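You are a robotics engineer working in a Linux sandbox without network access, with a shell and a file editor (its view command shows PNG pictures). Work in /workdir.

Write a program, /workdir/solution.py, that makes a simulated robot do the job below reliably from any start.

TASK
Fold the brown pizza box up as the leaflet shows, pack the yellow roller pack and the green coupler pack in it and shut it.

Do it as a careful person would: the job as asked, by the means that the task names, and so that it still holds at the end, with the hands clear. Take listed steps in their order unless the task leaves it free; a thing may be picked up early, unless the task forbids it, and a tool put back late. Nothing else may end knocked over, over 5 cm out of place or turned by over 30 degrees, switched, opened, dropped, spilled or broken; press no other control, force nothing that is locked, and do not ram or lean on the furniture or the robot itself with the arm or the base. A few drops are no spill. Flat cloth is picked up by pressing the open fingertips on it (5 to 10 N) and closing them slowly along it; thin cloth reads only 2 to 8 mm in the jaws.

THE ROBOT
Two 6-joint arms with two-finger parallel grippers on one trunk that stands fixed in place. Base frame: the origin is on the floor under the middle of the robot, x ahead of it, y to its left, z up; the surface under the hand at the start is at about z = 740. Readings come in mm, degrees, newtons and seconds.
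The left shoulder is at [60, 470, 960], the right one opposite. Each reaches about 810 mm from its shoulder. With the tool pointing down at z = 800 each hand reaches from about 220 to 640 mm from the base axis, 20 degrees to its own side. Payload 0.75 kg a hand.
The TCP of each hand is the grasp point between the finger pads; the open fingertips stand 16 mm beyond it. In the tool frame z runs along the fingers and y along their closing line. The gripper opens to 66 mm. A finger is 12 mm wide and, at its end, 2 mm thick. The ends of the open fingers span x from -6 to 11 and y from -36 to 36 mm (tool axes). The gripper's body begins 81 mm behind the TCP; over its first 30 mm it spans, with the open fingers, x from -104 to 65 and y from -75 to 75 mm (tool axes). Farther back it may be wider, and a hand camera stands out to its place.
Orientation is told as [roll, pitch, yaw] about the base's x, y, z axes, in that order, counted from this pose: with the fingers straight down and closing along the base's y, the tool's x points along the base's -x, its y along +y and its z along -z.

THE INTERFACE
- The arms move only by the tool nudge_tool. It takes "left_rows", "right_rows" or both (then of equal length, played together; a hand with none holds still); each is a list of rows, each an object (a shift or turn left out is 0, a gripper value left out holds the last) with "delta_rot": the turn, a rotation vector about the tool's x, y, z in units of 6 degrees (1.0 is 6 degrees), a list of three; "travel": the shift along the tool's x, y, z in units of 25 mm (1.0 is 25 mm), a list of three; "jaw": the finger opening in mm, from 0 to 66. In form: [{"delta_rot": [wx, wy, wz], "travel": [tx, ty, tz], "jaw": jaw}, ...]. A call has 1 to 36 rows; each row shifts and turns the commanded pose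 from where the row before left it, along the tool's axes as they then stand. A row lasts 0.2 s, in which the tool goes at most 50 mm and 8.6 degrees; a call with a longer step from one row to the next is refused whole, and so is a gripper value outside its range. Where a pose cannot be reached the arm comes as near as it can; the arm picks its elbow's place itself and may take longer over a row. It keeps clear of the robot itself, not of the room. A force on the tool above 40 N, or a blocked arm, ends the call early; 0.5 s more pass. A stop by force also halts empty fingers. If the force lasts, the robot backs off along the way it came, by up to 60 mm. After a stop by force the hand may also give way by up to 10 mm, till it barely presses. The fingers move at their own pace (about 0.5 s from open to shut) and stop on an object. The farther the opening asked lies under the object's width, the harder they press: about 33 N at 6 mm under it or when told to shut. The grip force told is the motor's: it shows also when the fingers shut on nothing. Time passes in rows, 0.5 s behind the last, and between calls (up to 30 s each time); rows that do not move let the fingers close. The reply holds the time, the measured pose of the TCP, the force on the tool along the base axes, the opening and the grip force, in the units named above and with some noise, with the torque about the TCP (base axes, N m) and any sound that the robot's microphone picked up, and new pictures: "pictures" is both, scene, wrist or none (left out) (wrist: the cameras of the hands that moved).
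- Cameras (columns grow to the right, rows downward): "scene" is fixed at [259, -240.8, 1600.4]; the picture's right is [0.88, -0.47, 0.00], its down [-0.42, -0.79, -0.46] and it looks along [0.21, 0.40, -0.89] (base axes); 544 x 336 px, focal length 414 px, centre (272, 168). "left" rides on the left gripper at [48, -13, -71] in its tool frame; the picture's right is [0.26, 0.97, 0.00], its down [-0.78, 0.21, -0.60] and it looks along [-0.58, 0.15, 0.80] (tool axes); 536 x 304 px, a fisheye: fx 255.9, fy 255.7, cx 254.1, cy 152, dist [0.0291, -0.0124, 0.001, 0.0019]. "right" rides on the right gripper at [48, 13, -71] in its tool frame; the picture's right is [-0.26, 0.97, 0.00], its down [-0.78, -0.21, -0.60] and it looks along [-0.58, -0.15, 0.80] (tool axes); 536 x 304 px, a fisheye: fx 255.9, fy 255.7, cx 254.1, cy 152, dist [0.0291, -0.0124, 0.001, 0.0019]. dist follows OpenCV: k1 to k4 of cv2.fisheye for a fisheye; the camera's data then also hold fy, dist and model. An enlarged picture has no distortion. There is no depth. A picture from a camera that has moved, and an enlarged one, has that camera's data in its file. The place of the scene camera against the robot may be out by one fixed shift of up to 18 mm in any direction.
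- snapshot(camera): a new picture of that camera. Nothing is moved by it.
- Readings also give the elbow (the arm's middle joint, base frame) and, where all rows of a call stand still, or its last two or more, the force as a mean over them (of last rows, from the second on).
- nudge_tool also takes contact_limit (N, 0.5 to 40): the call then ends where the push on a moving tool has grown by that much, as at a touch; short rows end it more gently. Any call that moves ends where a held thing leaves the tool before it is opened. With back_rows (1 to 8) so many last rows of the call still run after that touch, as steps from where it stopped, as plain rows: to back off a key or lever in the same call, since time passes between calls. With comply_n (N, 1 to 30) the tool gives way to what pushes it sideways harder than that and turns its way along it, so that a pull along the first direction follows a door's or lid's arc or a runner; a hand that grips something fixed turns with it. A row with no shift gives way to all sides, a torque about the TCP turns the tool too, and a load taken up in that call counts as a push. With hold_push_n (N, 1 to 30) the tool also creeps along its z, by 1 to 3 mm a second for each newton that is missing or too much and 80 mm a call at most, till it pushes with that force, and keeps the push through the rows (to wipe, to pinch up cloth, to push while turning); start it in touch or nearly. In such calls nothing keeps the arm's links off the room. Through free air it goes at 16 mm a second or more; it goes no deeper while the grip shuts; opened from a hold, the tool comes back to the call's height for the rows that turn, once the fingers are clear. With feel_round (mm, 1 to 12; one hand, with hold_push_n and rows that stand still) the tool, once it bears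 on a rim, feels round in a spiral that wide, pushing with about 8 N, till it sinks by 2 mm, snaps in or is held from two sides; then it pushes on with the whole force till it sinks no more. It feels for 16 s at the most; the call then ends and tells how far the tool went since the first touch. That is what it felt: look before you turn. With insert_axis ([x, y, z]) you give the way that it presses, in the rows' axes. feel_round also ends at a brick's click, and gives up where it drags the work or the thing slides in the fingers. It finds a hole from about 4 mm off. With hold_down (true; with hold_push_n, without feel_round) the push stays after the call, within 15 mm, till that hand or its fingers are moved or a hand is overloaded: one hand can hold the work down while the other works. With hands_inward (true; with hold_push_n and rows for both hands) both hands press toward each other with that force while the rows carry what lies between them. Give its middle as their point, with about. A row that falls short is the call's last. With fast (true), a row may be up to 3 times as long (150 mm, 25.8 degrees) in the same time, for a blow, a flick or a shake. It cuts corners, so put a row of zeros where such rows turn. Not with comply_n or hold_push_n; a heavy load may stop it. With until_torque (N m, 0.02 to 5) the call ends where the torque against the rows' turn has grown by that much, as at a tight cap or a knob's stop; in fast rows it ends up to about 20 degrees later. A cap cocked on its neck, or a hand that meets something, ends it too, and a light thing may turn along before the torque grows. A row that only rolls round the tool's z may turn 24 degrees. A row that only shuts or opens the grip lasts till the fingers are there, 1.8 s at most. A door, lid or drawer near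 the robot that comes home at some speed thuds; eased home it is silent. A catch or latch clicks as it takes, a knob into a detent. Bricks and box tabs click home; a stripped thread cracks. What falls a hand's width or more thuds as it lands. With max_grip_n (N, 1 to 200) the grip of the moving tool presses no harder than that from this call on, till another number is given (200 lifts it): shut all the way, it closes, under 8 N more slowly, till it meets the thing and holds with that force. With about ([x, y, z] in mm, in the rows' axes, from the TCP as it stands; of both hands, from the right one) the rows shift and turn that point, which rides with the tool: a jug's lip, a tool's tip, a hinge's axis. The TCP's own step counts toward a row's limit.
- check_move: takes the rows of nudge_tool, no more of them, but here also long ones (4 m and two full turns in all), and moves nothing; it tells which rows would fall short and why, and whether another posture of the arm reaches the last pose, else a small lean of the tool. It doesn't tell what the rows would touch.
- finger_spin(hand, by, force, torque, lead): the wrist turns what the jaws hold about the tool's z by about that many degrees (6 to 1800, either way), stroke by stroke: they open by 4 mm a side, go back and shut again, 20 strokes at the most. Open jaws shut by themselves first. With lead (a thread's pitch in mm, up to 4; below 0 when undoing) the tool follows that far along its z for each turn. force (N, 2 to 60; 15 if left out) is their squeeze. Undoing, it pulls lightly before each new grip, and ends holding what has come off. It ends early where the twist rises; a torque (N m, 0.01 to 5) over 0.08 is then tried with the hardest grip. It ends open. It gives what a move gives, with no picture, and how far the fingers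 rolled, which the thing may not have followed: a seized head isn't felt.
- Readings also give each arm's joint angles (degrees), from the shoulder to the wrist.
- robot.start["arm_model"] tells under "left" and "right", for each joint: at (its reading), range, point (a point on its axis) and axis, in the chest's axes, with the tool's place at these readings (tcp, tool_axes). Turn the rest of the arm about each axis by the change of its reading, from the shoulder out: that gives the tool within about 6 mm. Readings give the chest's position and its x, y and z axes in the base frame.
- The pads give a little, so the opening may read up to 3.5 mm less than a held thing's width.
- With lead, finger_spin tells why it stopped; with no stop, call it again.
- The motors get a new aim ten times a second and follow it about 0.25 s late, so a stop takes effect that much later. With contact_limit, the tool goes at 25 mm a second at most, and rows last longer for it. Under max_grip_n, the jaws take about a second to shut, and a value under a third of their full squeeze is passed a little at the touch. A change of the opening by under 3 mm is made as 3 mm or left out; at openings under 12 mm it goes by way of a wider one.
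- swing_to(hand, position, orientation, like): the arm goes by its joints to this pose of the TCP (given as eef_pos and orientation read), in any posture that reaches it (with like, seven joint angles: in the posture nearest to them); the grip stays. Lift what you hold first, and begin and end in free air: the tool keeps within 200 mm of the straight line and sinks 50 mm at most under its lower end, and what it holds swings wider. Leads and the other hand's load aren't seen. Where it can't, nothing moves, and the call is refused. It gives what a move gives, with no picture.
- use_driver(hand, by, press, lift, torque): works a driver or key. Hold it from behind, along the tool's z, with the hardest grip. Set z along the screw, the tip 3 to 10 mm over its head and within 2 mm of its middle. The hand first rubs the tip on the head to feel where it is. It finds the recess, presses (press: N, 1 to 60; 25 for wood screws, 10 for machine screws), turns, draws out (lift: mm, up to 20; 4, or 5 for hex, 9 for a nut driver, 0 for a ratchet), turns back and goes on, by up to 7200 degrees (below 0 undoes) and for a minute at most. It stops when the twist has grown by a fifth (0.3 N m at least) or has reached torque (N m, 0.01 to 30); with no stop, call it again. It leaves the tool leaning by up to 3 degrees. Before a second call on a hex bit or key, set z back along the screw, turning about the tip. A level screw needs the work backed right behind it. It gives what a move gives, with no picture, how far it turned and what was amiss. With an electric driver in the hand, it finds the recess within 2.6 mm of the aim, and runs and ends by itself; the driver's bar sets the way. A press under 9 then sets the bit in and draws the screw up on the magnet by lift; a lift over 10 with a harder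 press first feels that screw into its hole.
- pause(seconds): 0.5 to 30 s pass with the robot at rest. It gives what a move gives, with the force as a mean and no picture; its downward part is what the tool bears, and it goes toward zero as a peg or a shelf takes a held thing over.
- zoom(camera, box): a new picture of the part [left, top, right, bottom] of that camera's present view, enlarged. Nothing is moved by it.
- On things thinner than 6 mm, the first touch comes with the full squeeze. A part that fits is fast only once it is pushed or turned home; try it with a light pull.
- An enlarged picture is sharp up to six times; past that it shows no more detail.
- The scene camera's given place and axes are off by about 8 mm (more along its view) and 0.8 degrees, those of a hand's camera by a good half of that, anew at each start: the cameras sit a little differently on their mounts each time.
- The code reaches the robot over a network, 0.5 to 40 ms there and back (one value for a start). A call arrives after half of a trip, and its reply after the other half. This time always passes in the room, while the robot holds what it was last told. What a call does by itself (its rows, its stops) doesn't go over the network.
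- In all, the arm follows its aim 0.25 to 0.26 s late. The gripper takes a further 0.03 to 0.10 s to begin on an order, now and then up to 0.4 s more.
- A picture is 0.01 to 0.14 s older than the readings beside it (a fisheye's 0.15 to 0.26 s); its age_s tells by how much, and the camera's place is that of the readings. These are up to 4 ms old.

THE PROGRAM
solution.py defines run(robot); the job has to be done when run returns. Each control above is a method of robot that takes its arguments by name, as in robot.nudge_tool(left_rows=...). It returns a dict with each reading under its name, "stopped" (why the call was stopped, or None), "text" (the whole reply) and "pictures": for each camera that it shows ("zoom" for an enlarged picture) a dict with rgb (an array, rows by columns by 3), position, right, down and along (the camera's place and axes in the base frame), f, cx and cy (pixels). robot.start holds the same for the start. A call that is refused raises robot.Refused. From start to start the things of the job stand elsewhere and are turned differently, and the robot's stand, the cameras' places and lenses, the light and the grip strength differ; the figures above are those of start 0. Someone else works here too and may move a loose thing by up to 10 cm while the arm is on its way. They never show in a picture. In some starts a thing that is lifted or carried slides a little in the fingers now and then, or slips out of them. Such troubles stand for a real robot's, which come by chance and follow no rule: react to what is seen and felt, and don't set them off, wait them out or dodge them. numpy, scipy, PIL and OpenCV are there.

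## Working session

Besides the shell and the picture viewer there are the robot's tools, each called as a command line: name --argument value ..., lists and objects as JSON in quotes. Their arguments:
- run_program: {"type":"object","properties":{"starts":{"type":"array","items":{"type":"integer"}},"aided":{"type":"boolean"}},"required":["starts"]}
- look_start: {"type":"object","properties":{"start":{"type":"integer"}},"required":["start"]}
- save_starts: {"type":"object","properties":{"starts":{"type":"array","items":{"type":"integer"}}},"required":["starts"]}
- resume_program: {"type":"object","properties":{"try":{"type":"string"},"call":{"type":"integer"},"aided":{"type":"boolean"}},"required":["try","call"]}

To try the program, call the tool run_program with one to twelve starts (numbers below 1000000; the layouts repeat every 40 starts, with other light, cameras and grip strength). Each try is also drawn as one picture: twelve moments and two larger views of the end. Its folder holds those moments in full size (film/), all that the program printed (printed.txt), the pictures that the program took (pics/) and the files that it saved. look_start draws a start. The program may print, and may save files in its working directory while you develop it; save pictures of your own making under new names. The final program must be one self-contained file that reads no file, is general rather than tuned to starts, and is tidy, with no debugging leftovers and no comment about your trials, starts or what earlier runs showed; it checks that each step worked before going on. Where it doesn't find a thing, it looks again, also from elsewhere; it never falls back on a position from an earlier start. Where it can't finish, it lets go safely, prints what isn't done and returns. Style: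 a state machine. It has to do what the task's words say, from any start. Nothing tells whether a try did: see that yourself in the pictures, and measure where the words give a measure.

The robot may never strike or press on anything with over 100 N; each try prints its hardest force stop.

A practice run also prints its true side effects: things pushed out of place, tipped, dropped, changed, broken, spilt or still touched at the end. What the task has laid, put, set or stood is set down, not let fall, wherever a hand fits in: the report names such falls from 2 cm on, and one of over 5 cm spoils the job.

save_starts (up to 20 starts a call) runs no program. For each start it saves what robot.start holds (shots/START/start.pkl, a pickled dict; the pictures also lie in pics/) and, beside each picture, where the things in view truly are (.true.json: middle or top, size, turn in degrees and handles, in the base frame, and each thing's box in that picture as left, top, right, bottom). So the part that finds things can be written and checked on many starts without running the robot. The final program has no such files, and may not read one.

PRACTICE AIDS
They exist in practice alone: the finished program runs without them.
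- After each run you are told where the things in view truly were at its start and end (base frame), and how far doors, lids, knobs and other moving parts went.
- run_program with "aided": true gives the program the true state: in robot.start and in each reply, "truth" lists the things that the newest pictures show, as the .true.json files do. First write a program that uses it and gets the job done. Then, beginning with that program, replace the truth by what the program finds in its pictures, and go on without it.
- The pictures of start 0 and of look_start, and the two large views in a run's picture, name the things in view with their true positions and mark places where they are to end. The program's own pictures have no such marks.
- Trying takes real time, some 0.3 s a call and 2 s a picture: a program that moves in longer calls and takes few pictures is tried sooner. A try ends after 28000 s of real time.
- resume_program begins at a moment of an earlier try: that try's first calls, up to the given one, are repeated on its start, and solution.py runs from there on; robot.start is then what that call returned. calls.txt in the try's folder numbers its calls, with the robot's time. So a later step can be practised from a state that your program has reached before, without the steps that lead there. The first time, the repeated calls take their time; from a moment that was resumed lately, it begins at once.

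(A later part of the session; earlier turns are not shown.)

```bash
cd /workdir && ls && wc -l src/* && cat lab.py && cat build.py && cat solution.py
```

```text
__pycache__
build.py
cal6.pkl
cal6b.pkl
dev.py
ed.py
fitlib.py
kin.py
lab.py
log.txt
main.py
mont.py
o1.txt
o_all.txt
pics
rooms.pkl
runs
shots
solution.py
src
src_ctx10
src_ctx8
src_ctx9
src_old
start0
steps.py
steps_old.py
t1.py
t10.py
t11.py
t12.py
t13.py
t14.py
t15.py
t16.py
t17.py
t18.py
t19.py
t2.py
t20.py
t21.py
t22.py
t23.py
t24.py
t24b.py
t25.py
t26.py
t3.py
t4.py
t5.py
t6.py
t7.py
t8.py
t9.py
top.txt
util.py
view
    94 src/a_geom.py
   315 src/b_arm.py
   191 src/c_card.py
   270 src/d_see.py
   237 src/e_sight.py
   461 src/f_moves.py
    88 src/g_room.py
   160 src/h_plan.py
   354 src/i_hands.py
   149 src/j_job.py
  2319 total
"""development wrapper: logging, truth, checkpoints"""
import sys, os, pickle, time, traceback, glob, gzip
sys.path.insert(0,'/workdir')
import numpy as np, cv2
import build
open('/workdir/main.py','w').write(build.source()) if open('/workdir/main.py').read()!=build.source() else None
import main as M
from main import *
np.set_printoptions(precision=1,suppress=True,linewidth=220)
F=None; OPT=dict(peek=False,override=True,stop=None,verbose=True)
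def log(*a):
    global F
    if F is None: F=open('log.txt','w')
    print(*[round(float(x),1) if isinstance(x,(float,np.floating)) else x for x in a],file=F,flush=True)
def short(n):
    n=n.replace('brown pizza box','').strip().replace('left','near').replace('right','far').replace(' side',' wall').replace('lid wing','wing')
    return {'':'box','front wall':'front','wall top':'top','inner wall':'inner','back wall':'back','lid flap':'flap'}.get(n,n)
def abbr(k): return ''.join(w[0] for w in k.split()).upper()+('g' if 'wing' in k else '') if ' ' in k else k
class Spy:
    def __init__(s,robot,n=0):
        s.r=robot; s.start=robot.start; s.Refused=robot.Refused; s.n=n; s.T={}; s.fresh={}; s.time=robot.start.get('time',0); s.note(robot.start); s.t0=time.time()
    def note(s,r):
        if r.get('truth'):
            s.fresh={short(t['name']):t for t in r['truth']}; s.T.update(s.fresh)
            for k in s.fresh: s.T[k]['seen']=s.n
        s.time=r.get('time',s.time)
    def __getattr__(s,name):
        f=getattr(s.r,name)
        def g(**k):
            r=f(**k); s.n+=1; s.note(r)
            extra=[l for l in r['text'].split('\n') if l and not l.startswith(('left_','right_','chest','time','left joints','right joints','stops so far'))]
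            if extra and name not in('zoom','snapshot'): log('  !',s.n,name,' | '.join(extra)[:260])
            return r
        return g
    def box(s):
        b=M.Box(); t=s.T['box']; nom={'near wall':(-91.5,0),'far wall':(91.5,0),'back':(0,81.6),'front':(0,-81.6)}
        nm=[k for k in nom if k in s.T and s.T[k]['seen']>=t['seen']-2]
        A=np.array([(0,0)]+[nom[k] for k in nm],float); B=np.array([t['centre'][:2]]+[s.T[k]['pivot'][:2] for k in nm])
        yaw=np.angle(np.sum(((B-B.mean(0))@[1,1j])*((A-A.mean(0))@[1,1j]).conj()))/M.RAD if len(nm)>1 else t['yaw']
        b.values[:2]=B.mean(0)-M.turn(M.Z,yaw)[:2,:2]@A.mean(0); b.values[2]=yaw
        for k in M.CREASES:
            if k in s.T: b.values[b.NAMES.index(k)]=s.T[k]['now']
        return b
    def angles(s,names=None): return ' '.join(f"{abbr(k)}={s.T[k]['now']:.0f}{'?'*(s.T[k]['seen']<s.n-3)}" for k in names or M.CREASES if k in s.T and (names or abs(s.T[k]['now'])>1.5))+(f" tilt={s.T['box']['tilt']}" if s.T.get('box',{}).get('tilt') else '')
def slim(view):
    v=M.View.__new__(M.View); v.__dict__.update({k:x for k,x in view.__dict__.items() if k in('lens','told','pose','doubt')}); v.png=cv2.imencode('.png',view.rgb.astype(np.uint8))[1]; v.mask=np.packbits(view.usable>0.5); return v
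def fat(v):
    rgb=cv2.imdecode(v.png,1); w=M.View(dict(rgb=rgb,position=v.told[:3,3],right=v.told[:3,0],down=v.told[:3,1],along=v.told[:3,2],**v.lens)); w.pose,w.doubt=v.pose,v.doubt
    w.usable=np.unpackbits(v.mask)[:w.warmth.size].reshape(w.warmth.shape).astype(np.float32); return w
def mark(job):
    spy=job.link.robot; job.link.robot=None; st=job.link.state; job.link.state={k:v for k,v in st.items() if k!='pictures'}; tries=job.tries; job.tries=M.Counter()
    pickle.dump(dict(job=job,n=spy.n,T=spy.T),gzip.open(f'mark_{spy.n}.pkl','wb',1))
    job.link.robot=spy; job.link.state=st; job.tries=tries
def loadmark(run,n): return pickle.load(gzip.open(glob.glob(f'/workdir/runs/{run}*/mark_{n}.pkl')[0],'rb'))
def restore(robot,run,n):
    d=loadmark(run,n); job=d['job']; spy=Spy(robot,d['n']); spy.T={**d['T'],**spy.T}; job.link.robot=spy; job.link.arms=job.arms
    if 'left_eef_pos' in robot.start: job.link.state=robot.start
    job.box=M.Box(job.box.values)
    for a in job.arms: a.holder=None
    if not hasattr(job.sight,'backdrops'):
        job.sight.backdrops={}
        for name in job.sight.lenses: job.sight.note_backdrop(name,spy.box())
    return job
def overlay(view,things,name=None):
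    im=np.ascontiguousarray(view.rgb[...,::-1].astype(np.uint8)); im[view.usable<0.5,2]=90
    for thing,c in zip(things if isinstance(things,list) else [things],((255,80,0),(0,0,255))):
        for o in thing.outlines(): cv2.polylines(im,[np.round(np.clip(view.project(o)-0.5,-2000,2000)*16).astype(np.int32)],True,c,1,cv2.LINE_AA,4)
    if name: cv2.imwrite(name+'.png',im)
    return im
def guard(f,*a):
    try: f(*a)
    except Exception: log(traceback.format_exc()); print('FAILED',traceback.format_exc()[-300:])
def describe(m):
    p=m.keys[1][0]; return f"{type(m).__name__} {','.join(map(abbr,m.creases))} tip{apply(p,tip()).round().astype(int)} z{(p[:3,2]*10).round().astype(int)} y{(p[:3,1]*10).round().astype(int)}"
class Stop(BaseException): pass
WATCH=[None]; HELD=[None,None]
def note(tag,job,*a):
    if tag=='plan':
        b=a[0]
        if len(b)>1: WATCH[0]=list(dict.fromkeys(tuple(b[3].creases)+tuple(t for t in b[3].touches if t in CREASES)+(('back','lid') if 'lid' in b[3].touches or 'flap' in b[3].touches else ())))
        log('plan',b[0],*([b[1],b[2].name,describe(b[3]),'crowd',b[3].crowding,'hold',describe(b[4])[5:] if b[4] else None] if len(b)>1 else [])); return
    if tag=='route':
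        best=max(t[0] for t in a[1])
        if best<min(a[0],8): log('  tight route',job.name,a[0],[round(t[0]) for t in a[1]])
        return
    spy=job.link.robot; aided='box' in spy.T
    if tag=='state':
        name=a[0][1].__name__; log('==',spy.n,name,*map(abbr,a[0][2:]),'t',round(spy.time),round(time.time()-spy.t0))
        if job.planner: mark(job)
        if OPT['stop'] and OPT['stop'](job,name): raise Stop
    elif tag=='trouble': log('TROUBLE',a[0])
    elif tag=='prepared':
        log('prepared',job.box.place,'err',job.box.place-spy.box().place if aided else '',a[0],a[1]); pickle.dump((job.box.values,[slim(v) for s in a[2].values() for _,v in s]),open('survey.pkl','wb'))
    elif tag=='look':
        views,fit,before,outcome,creases,reach=a; n0=spy.n-3
        for k in creases if aided else ():
            if k not in spy.T or spy.T[k]['seen']<=n0:
                b=spy.box().folded({c:job.box[c] for c in creases}); job.sight.close_up('scene',b.outlines()[list(PANELS).index(k)],4)
        tb=spy.box() if aided else None
        pickle.dump(dict(views=[slim(v) for v in views],before=before.values,outcome=outcome and outcome.values,creases=creases,reach=reach,est=job.box.values,true=tb and tb.values,fresh=[k for k in spy.T if spy.T[k]['seen']>n0]),open(f'look_{spy.n:04d}.pkl','wb'))
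        est=' '.join(f"{abbr(k)}={job.box[k]:.0f}±{d:.1f}" for k,d in track.doubts.items() if k in M.CREASES)
        log(' ',spy.n,'look',job.box.place,*(['err',job.box.place-tb.place] if aided else []),'fit',fit,est,*(['|',' '.join(f"{abbr(k)}={tb[k]:.0f}{'?'*(spy.T.get(k,{}).get('seen',0)<=n0)}" for k in creases)] if aided and creases else []))
        if aided and OPT['override']:
            bad=[k for k in creases if abs(job.box[k]-tb[k])>6 and spy.T.get(k,{}).get('seen',0)>n0]
            if bad or job.box.distance(tb)>12: log('OVERRIDE',bad); job.box=Box(np.r_[tb.place if job.box.distance(tb)>8 else job.box.place,job.box.folded({k:tb[k] for k in bad}).values[3:]])
    elif tag=='shift': log('shift',a[0].name,describe(a[1]),a[2][0],'->',a[2][-1])
    elif tag in('search','inspect'):
        t=spy.T.get(a[0].name); log(' ',spy.n,tag,a[0].place,round(a[1],2),*([t['centre'],t['yaw'],t['foot_top_z'][0],t['tilt']] if t else []))
        pickle.dump(dict(views=[slim(v) for v in a[2]],name=a[0].name,est=a[0].place,true=t,greys=job.sight.greys),open(f'{tag}_{spy.n:04d}.pkl','wb'))
    else:
        arm=a[0]; P=M.invert(job.box.frame())@arm.pose(); rest=list(a[1:])
        if rest and isinstance(rest[0],Move): rest[:2]=[[round(rest[0].keys[rest[1]][2][n]) for n in WATCH[0] or ()]]
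        peek=OPT['peek'] is True or OPT['peek'] and tag in OPT['peek']
        if not OPT['verbose'] and not peek and tag in('insist','play','closing') and np.linalg.norm(arm.force())<30: return
        if peek: v=job.sight.close_up('scene',np.vstack([M.apply(arm.pose(),[[0,0,0]]),M.apply(job.box.frame(),[[0,0,0]])]),40); cv2.imwrite(f'pk{spy.n:04d}.png',v.rgb[...,::-1].astype(np.uint8))
        if arm.holder:
            h=arm.holder; D=h.pose()@M.invert(HELD[0]); rest+=['held',job.box.frame()[:3,:3].T@(apply(h.pose(),tip())-apply(HELD[0],tip())),round(np.arctan2(D[1,0],D[0,0])/RAD,1)]
            if peek and aided: tb=spy.box(); rest+=['true',job.box.frame()[:2,:2].T@(tb.place-HELD[1].place)[:2],round(tb.place[2]-HELD[1].place[2],1)]
        if OPT.get('joints'):
            q=arm.inverse(arm.reading()); r2=lambda v: str(np.round(v,2).tolist())
            rest+=['\n          F',arm.force()@job.box.frame()[:3,:3],'cmd-read+sag',r2(arm.inverse(arm.command)-q+sag(q)),'fric',r2(friction(q)),'drag',arm.drag,'aim-j',r2(arm.aim-arm.joints()),'trim',r2(arm.trim),'load',arm.load[:3]@job.box.frame()[:3,:3]]
            OPT['joints']-=1
            if not OPT['joints']: log('    ',spy.n,tag,*rest); os._exit(0) if 0 else None
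        if tag=='pressed':
            HELD[:]=arm.pose(),spy.box() if aided else None; q=arm.inverse(arm.reading()); L=arm.leverage(q)
            rest+=['F',arm.force(),'K',-np.linalg.solve(L,(arm.inverse(arm.command)-q)*STIFFNESS)[:3],'sag',-np.linalg.solve(L,sag(q)*STIFFNESS)[:3]]
        log('    ',spy.n,tag,arm.name[0],'e',np.round((P-M.invert(job.box.frame())@arm.goal())[:3,3]).astype(int),'g',round(arm.gap(),1),'F',round(np.linalg.norm(arm.force())),*rest,*(['|',spy.angles(WATCH[0])] if peek and aided else []))
M.note=note
REC=[]; _send=M.Link.send
def send(s,targets,**o):
    before={a:a.inverse(a.reading()) for a in targets[0]}
    _send(s,targets,**o)
    for a in targets[0]: REC.append((s.robot.n,a.side,a.inverse(a.command),a.inverse(a.reading()),before[a],a.drag.copy(),a.load.copy(),a.aim.copy(),a.trim.copy(),np.r_[a.force(),np.array(s.state[a.name+'_moment'])*1000],len(targets),a.jaw))
M.Link.send=send
def go(robot,run=None,n=None,**opt):
    OPT.update(opt)
    def body():
        job=restore(robot,run,n) if run else Job(Spy(robot))
        try: job.run()
        except Stop: log('stopped')
        pickle.dump(REC,open('rec.pkl','wb'))
        log('END',job.link.robot.n,job.link.robot.angles(),'t',round(job.link.robot.time),round(time.time()-job.link.robot.t0))
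    guard(body)
import glob
def source(skip=()):
    return ''.join(open(f).read() for f in sorted(glob.glob('/workdir/src/[a-y]_*.py')))
if __name__=='__main__':
    open('/workdir/main.py','w').write(source())
import sys; sys.path.insert(0,'/workdir')
from lab import *
def run(robot): go(robot,verbose=True,override=False,stop=lambda job,name: max(job.tries.values())>3 or name=='fold_ear')
```

```bash
cd /workdir && cat src/a_geom.py src/b_arm.py
```

```text
"""Fold a pizza box from its flat blank, pack two packs in it and shut the lid.

Units are mm, degrees and newtons; poses are 4 x 4 matrices. The box frame lies on the table under the
middle of the box's floor, with x toward the far side wall and y toward the lid.
"""
from collections import Counter
from contextlib import suppress
from functools import cached_property
from itertools import product

import cv2
import numpy as np
from scipy.optimize import least_squares
from scipy.spatial import ConvexHull
from scipy.spatial.transform import Rotation

RAD = np.pi / 180
TABLE = 740.0
X, Y, Z = np.eye(3)


class Failure(Exception):
    """Something that ends an attempt at a step."""


# ---------------------------------------------------------------- geometry

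def sin(angle):
    return np.sin(angle * RAD)


def cos(angle):
    return np.cos(angle * RAD)


def unit(v):
    return v / (np.linalg.norm(v, axis=-1, keepdims=True) + 1e-12)


def shift(x=0.0, y=0.0, z=0.0):
    pose = np.eye(4)
    pose[:3, 3] = x, y, z
    return pose


def turn(axis, angle):
    """Rotation about a unit axis through the origin."""
    x, y, z = axis
    cross = np.array([[0, -z, y], [z, 0, -x], [-y, x, 0]])
    pose = np.eye(4)
    pose[:3, :3] += sin(angle) * cross + (1 - cos(angle)) * cross @ cross
    return pose


def twist(v):
    """Pose from a shift and a rotation vector."""
    return shift(*v[:3]) @ turn(unit(v[3:]), np.linalg.norm(v[3:]))


def untwist(pose):
    return np.r_[pose[:3, 3], Rotation.from_matrix(pose[:3, :3]).as_rotvec() / RAD]


def invert(pose):
    return np.linalg.inv(pose)


def apply(pose, points):
    return np.asarray(points, float) @ pose[:3, :3].T + pose[:3, 3]


def blend(a, b, share):
    return a @ twist(share * untwist(invert(a) @ b))


def steps(a, b, size):
    """Values from a to b, both included, at most size apart."""
    return np.linspace(a, b, 1 + max(1, int(np.ceil(abs(b - a) / size))))


def block(xs, ys, zs):
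    return np.array(list(product(xs, ys, zs)), float)


def frame_at(x, y, yaw, z=TABLE):
    return shift(x, y, z) @ turn(Z, yaw)


DOWN = np.diag([-1.0, 1.0, -1.0, 1.0])


def leaning(toward, lean, yaw):
    """A tool that points down, yawed, with its top leant toward a compass direction."""
    return turn((-sin(toward), cos(toward), 0), lean) @ turn(Z, yaw) @ DOWN


# ---------------------------------------------------------------- arms

UPPER_ARM = np.array([59.55, 0.0, 300.0])
FOREARM, HAND = 300.0, 199.7
FLANGE = turn(Y, 90)
LOWEST = np.array([-170, -95, 26, -165, 18, -168])
HIGHEST = np.array([170, 67, 162, 165, 120, 168])
EASY_LOW = np.array([-170, -60, 52, -120, 33, -145])
EASY_HIGH = np.array([170, 60, 140, 120, 105, 145])
STIFFNESS = np.array([130, 265, 227, 30, 37, 10]) * RAD * 1000    # N mm for a degree
PLAY = np.array([0.04, 0.18, 0.1, 0.06, 0.05, 0.03])              # how far a link trails its motor
MOST_FELT = 29.0
OPEN = 66.0
TIP_X, TIP_Z, TIP_HALF = 4.2, 16.0, 5.8                           # the fingers' ends in the tool frame


def stretch(q):
    """How far out the wrist is from the shoulder, in metres."""
    return 0.306 * sin(q[1] + 11.2) + 0.3 * sin(q[1] + q[2])


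def friction(q):
    """How far each moving joint trails its command."""
    return np.array([0.14, 0.38 + 0.95 * stretch(q), 0.36, 0.21, 0.2, 0.13])


def sag(q):
    return np.array([0, 0.15 + 2.15 * stretch(q), 0.42, 0, 0, 0])


def tip(y=0.0):
    """The middle of a finger's end, y from the tool's axis."""
    return np.array([TIP_X, y, TIP_Z])


def tool_at(point, attitude, y=0.0):
    """The tool pose with this attitude that puts tip(y) at a point."""
    return shift(*point) @ attitude @ shift(*-tip(y))


class Arm:
    """One arm, moved in true joint angles: its calibration, sag, friction and load are fed forward."""

    def __init__(self, link, name):
        self.link, self.name = link, name
        self.side = 1 if name == "right" else -1
        self.shoulder = np.array([60.0, -470.0 * self.side, 960.0])
        self.offset = np.zeros(6)       # true joint angles less the readings
        self.camera = invert(self.reading()) @ View(link.state["pictures"][name]).told
        self.mount = np.zeros(6)        # twist of the camera from that told place
        self.blind = None               # pixels of the camera that the open fingers hide
        self.trim = np.zeros(6)
        self.drag = np.zeros(6)         # sense of each joint's last motion
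        self.load = np.zeros(6)
        self.jaw = OPEN
        self.rest = None                # where the hand waits, and looks at the work from
        self.holder = None              # the arm that holds the work against this one's push
        self.command, self.known = self.reading(), False        # the commanded pose, and whether it is sure
        self.aim = self.inverse(self.command)

    def chain(self, q):
        """The frames of the six joints and of the tool."""
        s = self.side
        frames = [shift(*self.shoulder) @ turn(Z, s * q[0])]
        for step in (turn(Y, q[1]), shift(*UPPER_ARM) @ turn(Y, q[2] - 90), shift(FOREARM) @ turn(X, s * q[3]),
                     turn(Y, q[4]), turn(X, s * q[5]), shift(HAND) @ FLANGE):
            frames.append(frames[-1] @ step)
        return frames

    def forward(self, q):
        return self.chain(q)[-1]

    def inverse(self, poses):
        """Joint angles for one or many tool poses; not a number beyond the arm's length."""
        wrist = poses[..., :3, 3] - HAND * poses[..., :3, 2] - self.shoulder
        upper, span = np.linalg.norm(UPPER_ARM), np.linalg.norm(wrist, axis=-1)
        span = np.where((span < upper + FOREARM) & (span > 50), span, np.nan)
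        crook = np.arctan2(UPPER_ARM[0], UPPER_ARM[2]) / RAD
        rise = np.arccos((upper ** 2 + span ** 2 - FOREARM ** 2) / (2 * upper * span)) / RAD
        bend = np.arccos((upper ** 2 + FOREARM ** 2 - span ** 2) / (2 * upper * FOREARM)) / RAD
        waist = np.arctan2(wrist[..., 1], wrist[..., 0]) / RAD
        lift = np.arccos(wrist[..., 2] / span) / RAD - rise - crook
        elbow = 180 - bend + crook
        pitch = lift + elbow - 90
        along = np.stack([cos(waist) * cos(pitch), sin(waist) * cos(pitch), -sin(pitch)], axis=-1)
        across = np.stack([-sin(waist), cos(waist), 0 * waist], axis=-1)
        m = np.stack([along, across, np.cross(along, across)], axis=-2) @ poses[..., :3, :3]
        return np.stack([self.side * waist, lift, elbow, self.side * np.arctan2(m[..., 1, 2], -m[..., 2, 2]) / RAD,
                         np.arccos(np.clip(m[..., 0, 2], -1, 1)) / RAD,
                         self.side * np.arctan2(m[..., 0, 1], -m[..., 0, 0]) / RAD], axis=-1)

    def strain(self, poses):
        """How awkward each series of tool poses is; infinite where the arm cannot go through it."""
        q = self.inverse(poses) - self.offset
        possible = ((q > LOWEST) & (q < HIGHEST)).all(axis=(-2, -1))
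        possible &= (abs(np.diff(q, axis=-2)) < 60).all(axis=(-2, -1))
        excess = np.maximum(0, np.maximum(EASY_LOW - q, q - EASY_HIGH)).sum(axis=-1).max(axis=-1)
        return np.where(possible, excess, np.inf)

    def leverage(self, q):
        """The matrix that takes a force and a moment about the TCP to the joints' torques."""
        frames = self.chain(q)
        axes = np.array([f[:3, k] for f, k in zip(frames, (2, 1, 1, 0, 1, 0))])
        axes[[0, 3, 5]] *= self.side
        return np.c_[np.cross(axes, frames[-1][:3, 3] - np.array([f[:3, 3] for f in frames[:6]])), axes]

    def lag(self, at=0.0):
        """From where tip(at) is to where it is aimed."""
        return apply(self.goal(), tip(at)) - apply(self.pose(), tip(at))

    def softness(self, at=0.0):
        """The matrix that takes a force at tip(at) to how far it gives way."""
        lever = self.goal()[:3, :3] @ tip(at)
        torques = np.c_[np.eye(3), np.cross(lever, np.eye(3))] @ self.leverage(self.aim).T
        return torques / STIFFNESS @ torques.T * RAD

    def reading(self):
        roll, pitch, yaw = self.link.state[self.name + "_orientation"]
        return shift(*self.link.state[self.name + "_eef_pos"]) @ turn(Z, yaw) @ turn(Y, pitch) @ turn(X, roll) @ DOWN

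    def joints(self):
        """The true joint angles, from the readings."""
        read = self.inverse(self.reading())
        effort = (self.inverse(self.command) - read + sag(read)) / friction(read)
        return read + self.offset - PLAY * np.clip(effort, -1, 1)

    def pose(self):
        return self.forward(self.joints())

    def eye(self, pose):
        return pose @ self.camera @ twist(self.mount)

    def goal(self):
        return self.forward(self.aim)

    def gap(self):
        return self.link.state[self.name + "_finger_gap"]

    def resting(self):
        return np.linalg.norm((self.goal() - self.rest)[:3, 3]) < 25

    def limbs(self):
        """Points along the arm and the hand, each with how thick they are there."""
        frames = self.chain(self.joints())
        joints, half = [frame[:3, 3] for frame in frames], self.gap() / 2
        hand = [((-85, 0, -115), (45, 0, -85), 32), ((0, -30, -105), (0, 30, -105), 40), ((0, 0, -110), (0, 0, -220), 45)]
        hand += [((4, s * (half + 2), 10), (0, s * (half + 20), -75), 20) for s in (-1, 1)]
        parts = [(a, b, 48) for a, b in zip(joints[1:4], joints[2:5])]
        parts += [(*apply(frames[-1], ends), radius) for *ends, radius in hand]
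        return np.vstack([np.c_[np.linspace(a, b, 10), np.full(10, radius)] for a, b, radius in parts])

    def force(self):
        return np.array(self.link.state[self.name + "_contact_force"])

    def anchor(self, pose):
        """Swing to a pose as it is read, which makes the commanded pose known."""
        angles = Rotation.from_matrix((pose @ DOWN)[:3, :3]).as_euler("xyz", degrees=True)
        self.link.call("swing_to", hand=self.name, position=pose[:3, 3].tolist(), orientation=angles.tolist(),
                       like=list(self.link.state[self.name + "_joint angles"]))
        self.command, self.trim, self.drag, self.load = pose, np.zeros(6), np.zeros(6), np.zeros(6)
        self.aim, self.known = self.joints(), True

    def slacken(self):
        """Take the measured pose for the commanded one, as the robot does at a stop."""
        read = self.inverse(self.reading())
        self.command = self.forward(read - 0.85 * sag(read))
        self.aim, self.load, self.known = self.joints(), np.zeros(6), False

    def feed(self, q):
        """The command for joint angles, eased where friction and load together would read too much force."""
        leverage = self.leverage(q)
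        torques = (friction(q) + PLAY) * self.drag * STIFFNESS + leverage @ self.load
        felt = np.linalg.norm(np.linalg.solve(leverage, torques)[:3])
        return q - self.offset + self.trim - sag(q) + torques / STIFFNESS / max(1.0, felt / MOST_FELT)

    def meet(self, force, point):
        """The command with which the fingertips, pressed on the work, meet the level part of a push at a point."""
        lever, level = self.goal()[:3, :3] @ tip(), -0.85 * force * (1, 1, 0)
        couple = np.clip(np.cross(point - apply(self.goal(), tip()), level)[2], -500, 500)
        total = level + self.load[2] * Z
        self.load = np.r_[total, np.cross(lever, total) + couple * Z]
        return self.feed(self.aim)

    def follow(self, path, push=(0, 0, 0), at=0.0, rest=0, **options):
        """Play a list of (true joint angles, opening), pushing at tip(at) with one force, or one for each."""
        if not np.isfinite([q for q, _ in path]).all():
            raise Failure(f"the {self.name} hand cannot reach far enough")
        targets, start = [], self.load
        for k, ((q, jaw), force) in enumerate(zip(path, np.broadcast_to(push, (len(path), 3)))):
            motion = q - self.aim
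            if abs(motion).max() > 1e-3:
                self.drag = np.tanh(motion / max(0.02, 0.06 * abs(motion).max()))
            wrench = np.r_[force, np.cross(self.forward(q)[:3, :3] @ tip(at), force)]
            self.load = start + (wrench - start) * min(1.0, (k + 1) / min(2, len(path)))
            self.aim = q
            targets.append({self: (self.feed(q), jaw)})
            if self.holder:
                targets[-1][self.holder] = self.holder.meet(self.load[:3], apply(self.goal(), tip(at))), OPEN
        self.link.send(targets + targets[-1:] * rest, **options)

    def move(self, way, mm=10.0, degrees=4.0, push=(0, 0, 0), **options):
        """Go along straight lines through poses, or (pose, opening) pairs, so far in a row."""
        way = way if isinstance(way, list) else [way]
        path, forces, pose, jaw = [], [], self.goal(), self.jaw
        for item, force in zip(way, np.broadcast_to(push, (len(way), 3))):
            end, end_jaw = item if isinstance(item, tuple) else (item, jaw)
            step = untwist(invert(pose) @ end)
            count = int(max(np.linalg.norm(step[:3]) / mm, np.linalg.norm(step[3:]) / degrees) - 1e-3) + 1
            for share in np.arange(1, count + 1) / count:
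                path.append((self.inverse(blend(pose, end, share)), jaw + share * (end_jaw - jaw)))
                forces.append(force)
            pose, jaw = end, end_jaw
        self.follow(path, forces, **options)

    def grip(self, jaw, rows=3, **options):
        self.link.send([{self: (self.inverse(self.command), jaw)}] * rows, **options)

    def settle(self, tolerance=1.0, tries=2):
        """Trim away what is left between the aim and the measured pose, in free air."""
        for _ in range(tries):
            error = self.aim - self.joints()
            miss = untwist(invert(self.pose()) @ self.goal())
            if np.linalg.norm(miss[:3]) < tolerance and np.linalg.norm(miss[3:]) < 0.4 * tolerance:
                return
            sense = np.where(abs(error) > 0.06, np.sign(error), self.drag)
            onward = sense * self.drag > 0.5
            self.trim += np.where(onward | (abs(self.drag) < 0.5), 0.8, 0.5) * error
            self.drag = np.where(onward, sense, 0.8 * sense)
            self.link.send([{self: (self.feed(self.aim), self.jaw)}])

    def touch_down(self, pose, push, at=0.0):
        """Put tip(at) down on the table in a pose; returns the shift from that pose to where it meets the table."""
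        self.move(shift(z=10) @ pose, mm=20)
        self.settle()
        self.move([pose] * 3, mm=4, push=np.outer((0, 0.5, 1), -push * Z), at=at, rest=1)
        level = shift(z=np.clip(-self.lag(at)[2], -3, 5))
        self.aim = self.inverse(level @ pose)
        return level

    def bear_down(self, push):
        """Press on what the fingertips touch; the joints wind up the way of the load."""
        self.drag = np.tanh(self.leverage(self.aim)[:, 2] * -push / STIFFNESS / 0.1)
        self.move([self.goal()] * 2, push=-push * Z)

    def raised(self, q, height):
        """The joints with the tool lifted to a height over the table, drawn in where the arm is too short."""
        pose = self.forward(q)
        if pose[2, 3] >= TABLE + height:
            return q
        pose[2, 3] = TABLE + height
        while not self.inverse(pose)[2] > 24:
            pose[:2, 3] += 3 * unit(self.shoulder[:2] - pose[:2, 3])
        return self.inverse(pose)

    def route(self, start, end, height):
        """Joint angles for each row of a way up to a height, across by the joints and down."""
        up, over = self.raised(start, height), self.raised(end, height)
        path = []
        for a, b, floor in ((start, up, 0), (up, over, height), (over, end, 0)):
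            first, last = self.forward(a), self.forward(b)
            count = int(np.ceil(max(abs(b - a).max() / 7.5, np.linalg.norm((last - first)[:3, 3]) / 30) - 1e-3))
            for share in np.arange(1, count + 1) / max(count, 1):
                path.append(self.raised(a + share * (b - a), floor) if floor else self.inverse(blend(first, last, share)))
        return path or [end]

    def travel(self, path, jaw=OPEN):
        self.trim = 0.5 * self.trim
        self.follow([(q, jaw) for q in path], rest=1)

    def go(self, pose, height):
        self.travel(self.route(self.aim, self.inverse(pose), height))


class Link:
    """The robot's controls and its latest readings."""

    def __init__(self, robot):
        self.robot, self.state, self.clicks = robot, robot.start, 0
        self.arms = [Arm(self, name) for name in ("left", "right")]

    def call(self, control, **arguments):
        try:
            reply = getattr(self.robot, control)(**arguments)
        except self.robot.Refused as refusal:
            raise Failure(f"{control} was refused: {refusal}") from refusal
        self.clicks += reply["text"].count("click")
        if "left_eef_pos" in reply:
            self.state = reply
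        return reply

    def send(self, targets, **options):
        """Command a list of targets, a row each unless it is too far: for some arms, joint readings and an opening."""
        arms = list(targets[0])
        poses, jaws = [[arm.command for arm in arms]], [None]
        for target in targets:
            spans = [(start, arm.forward(target[arm][0])) for start, arm in zip(poses[-1], arms)]
            sizes = np.linalg.norm([untwist(invert(start) @ end).reshape(2, 3) for start, end in spans], axis=2)
            count = int((sizes / (48, 8.4)).max()) + 1
            poses += [[blend(start, end, k / count) for start, end in spans] for k in range(1, count + 1)]
            jaws += [[float(np.clip(target[arm][1], 0, OPEN)) for arm in arms]] * count
        for first in range(1, len(poses), 36):
            rows = {arm.name + "_rows": [] for arm in arms}
            for k, (a, arm) in product(range(first, min(first + 36, len(poses))), enumerate(arms)):
                step = untwist(invert(poses[k - 1][a]) @ poses[k][a])
                rows[arm.name + "_rows"].append({"travel": (step[:3] / 25).tolist(),
                                                 "delta_rot": (step[3:] / 6).tolist(), "jaw": jaws[k][a]})
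            reply = self.call("nudge_tool", **rows, **options)
            for arm, pose, jaw in zip(arms, poses[k], jaws[k]):
                arm.command, arm.jaw = pose, jaw
            if reply["stopped"]:
                for arm in self.arms:
                    arm.slacken()
                raise Failure(reply["stopped"])
```

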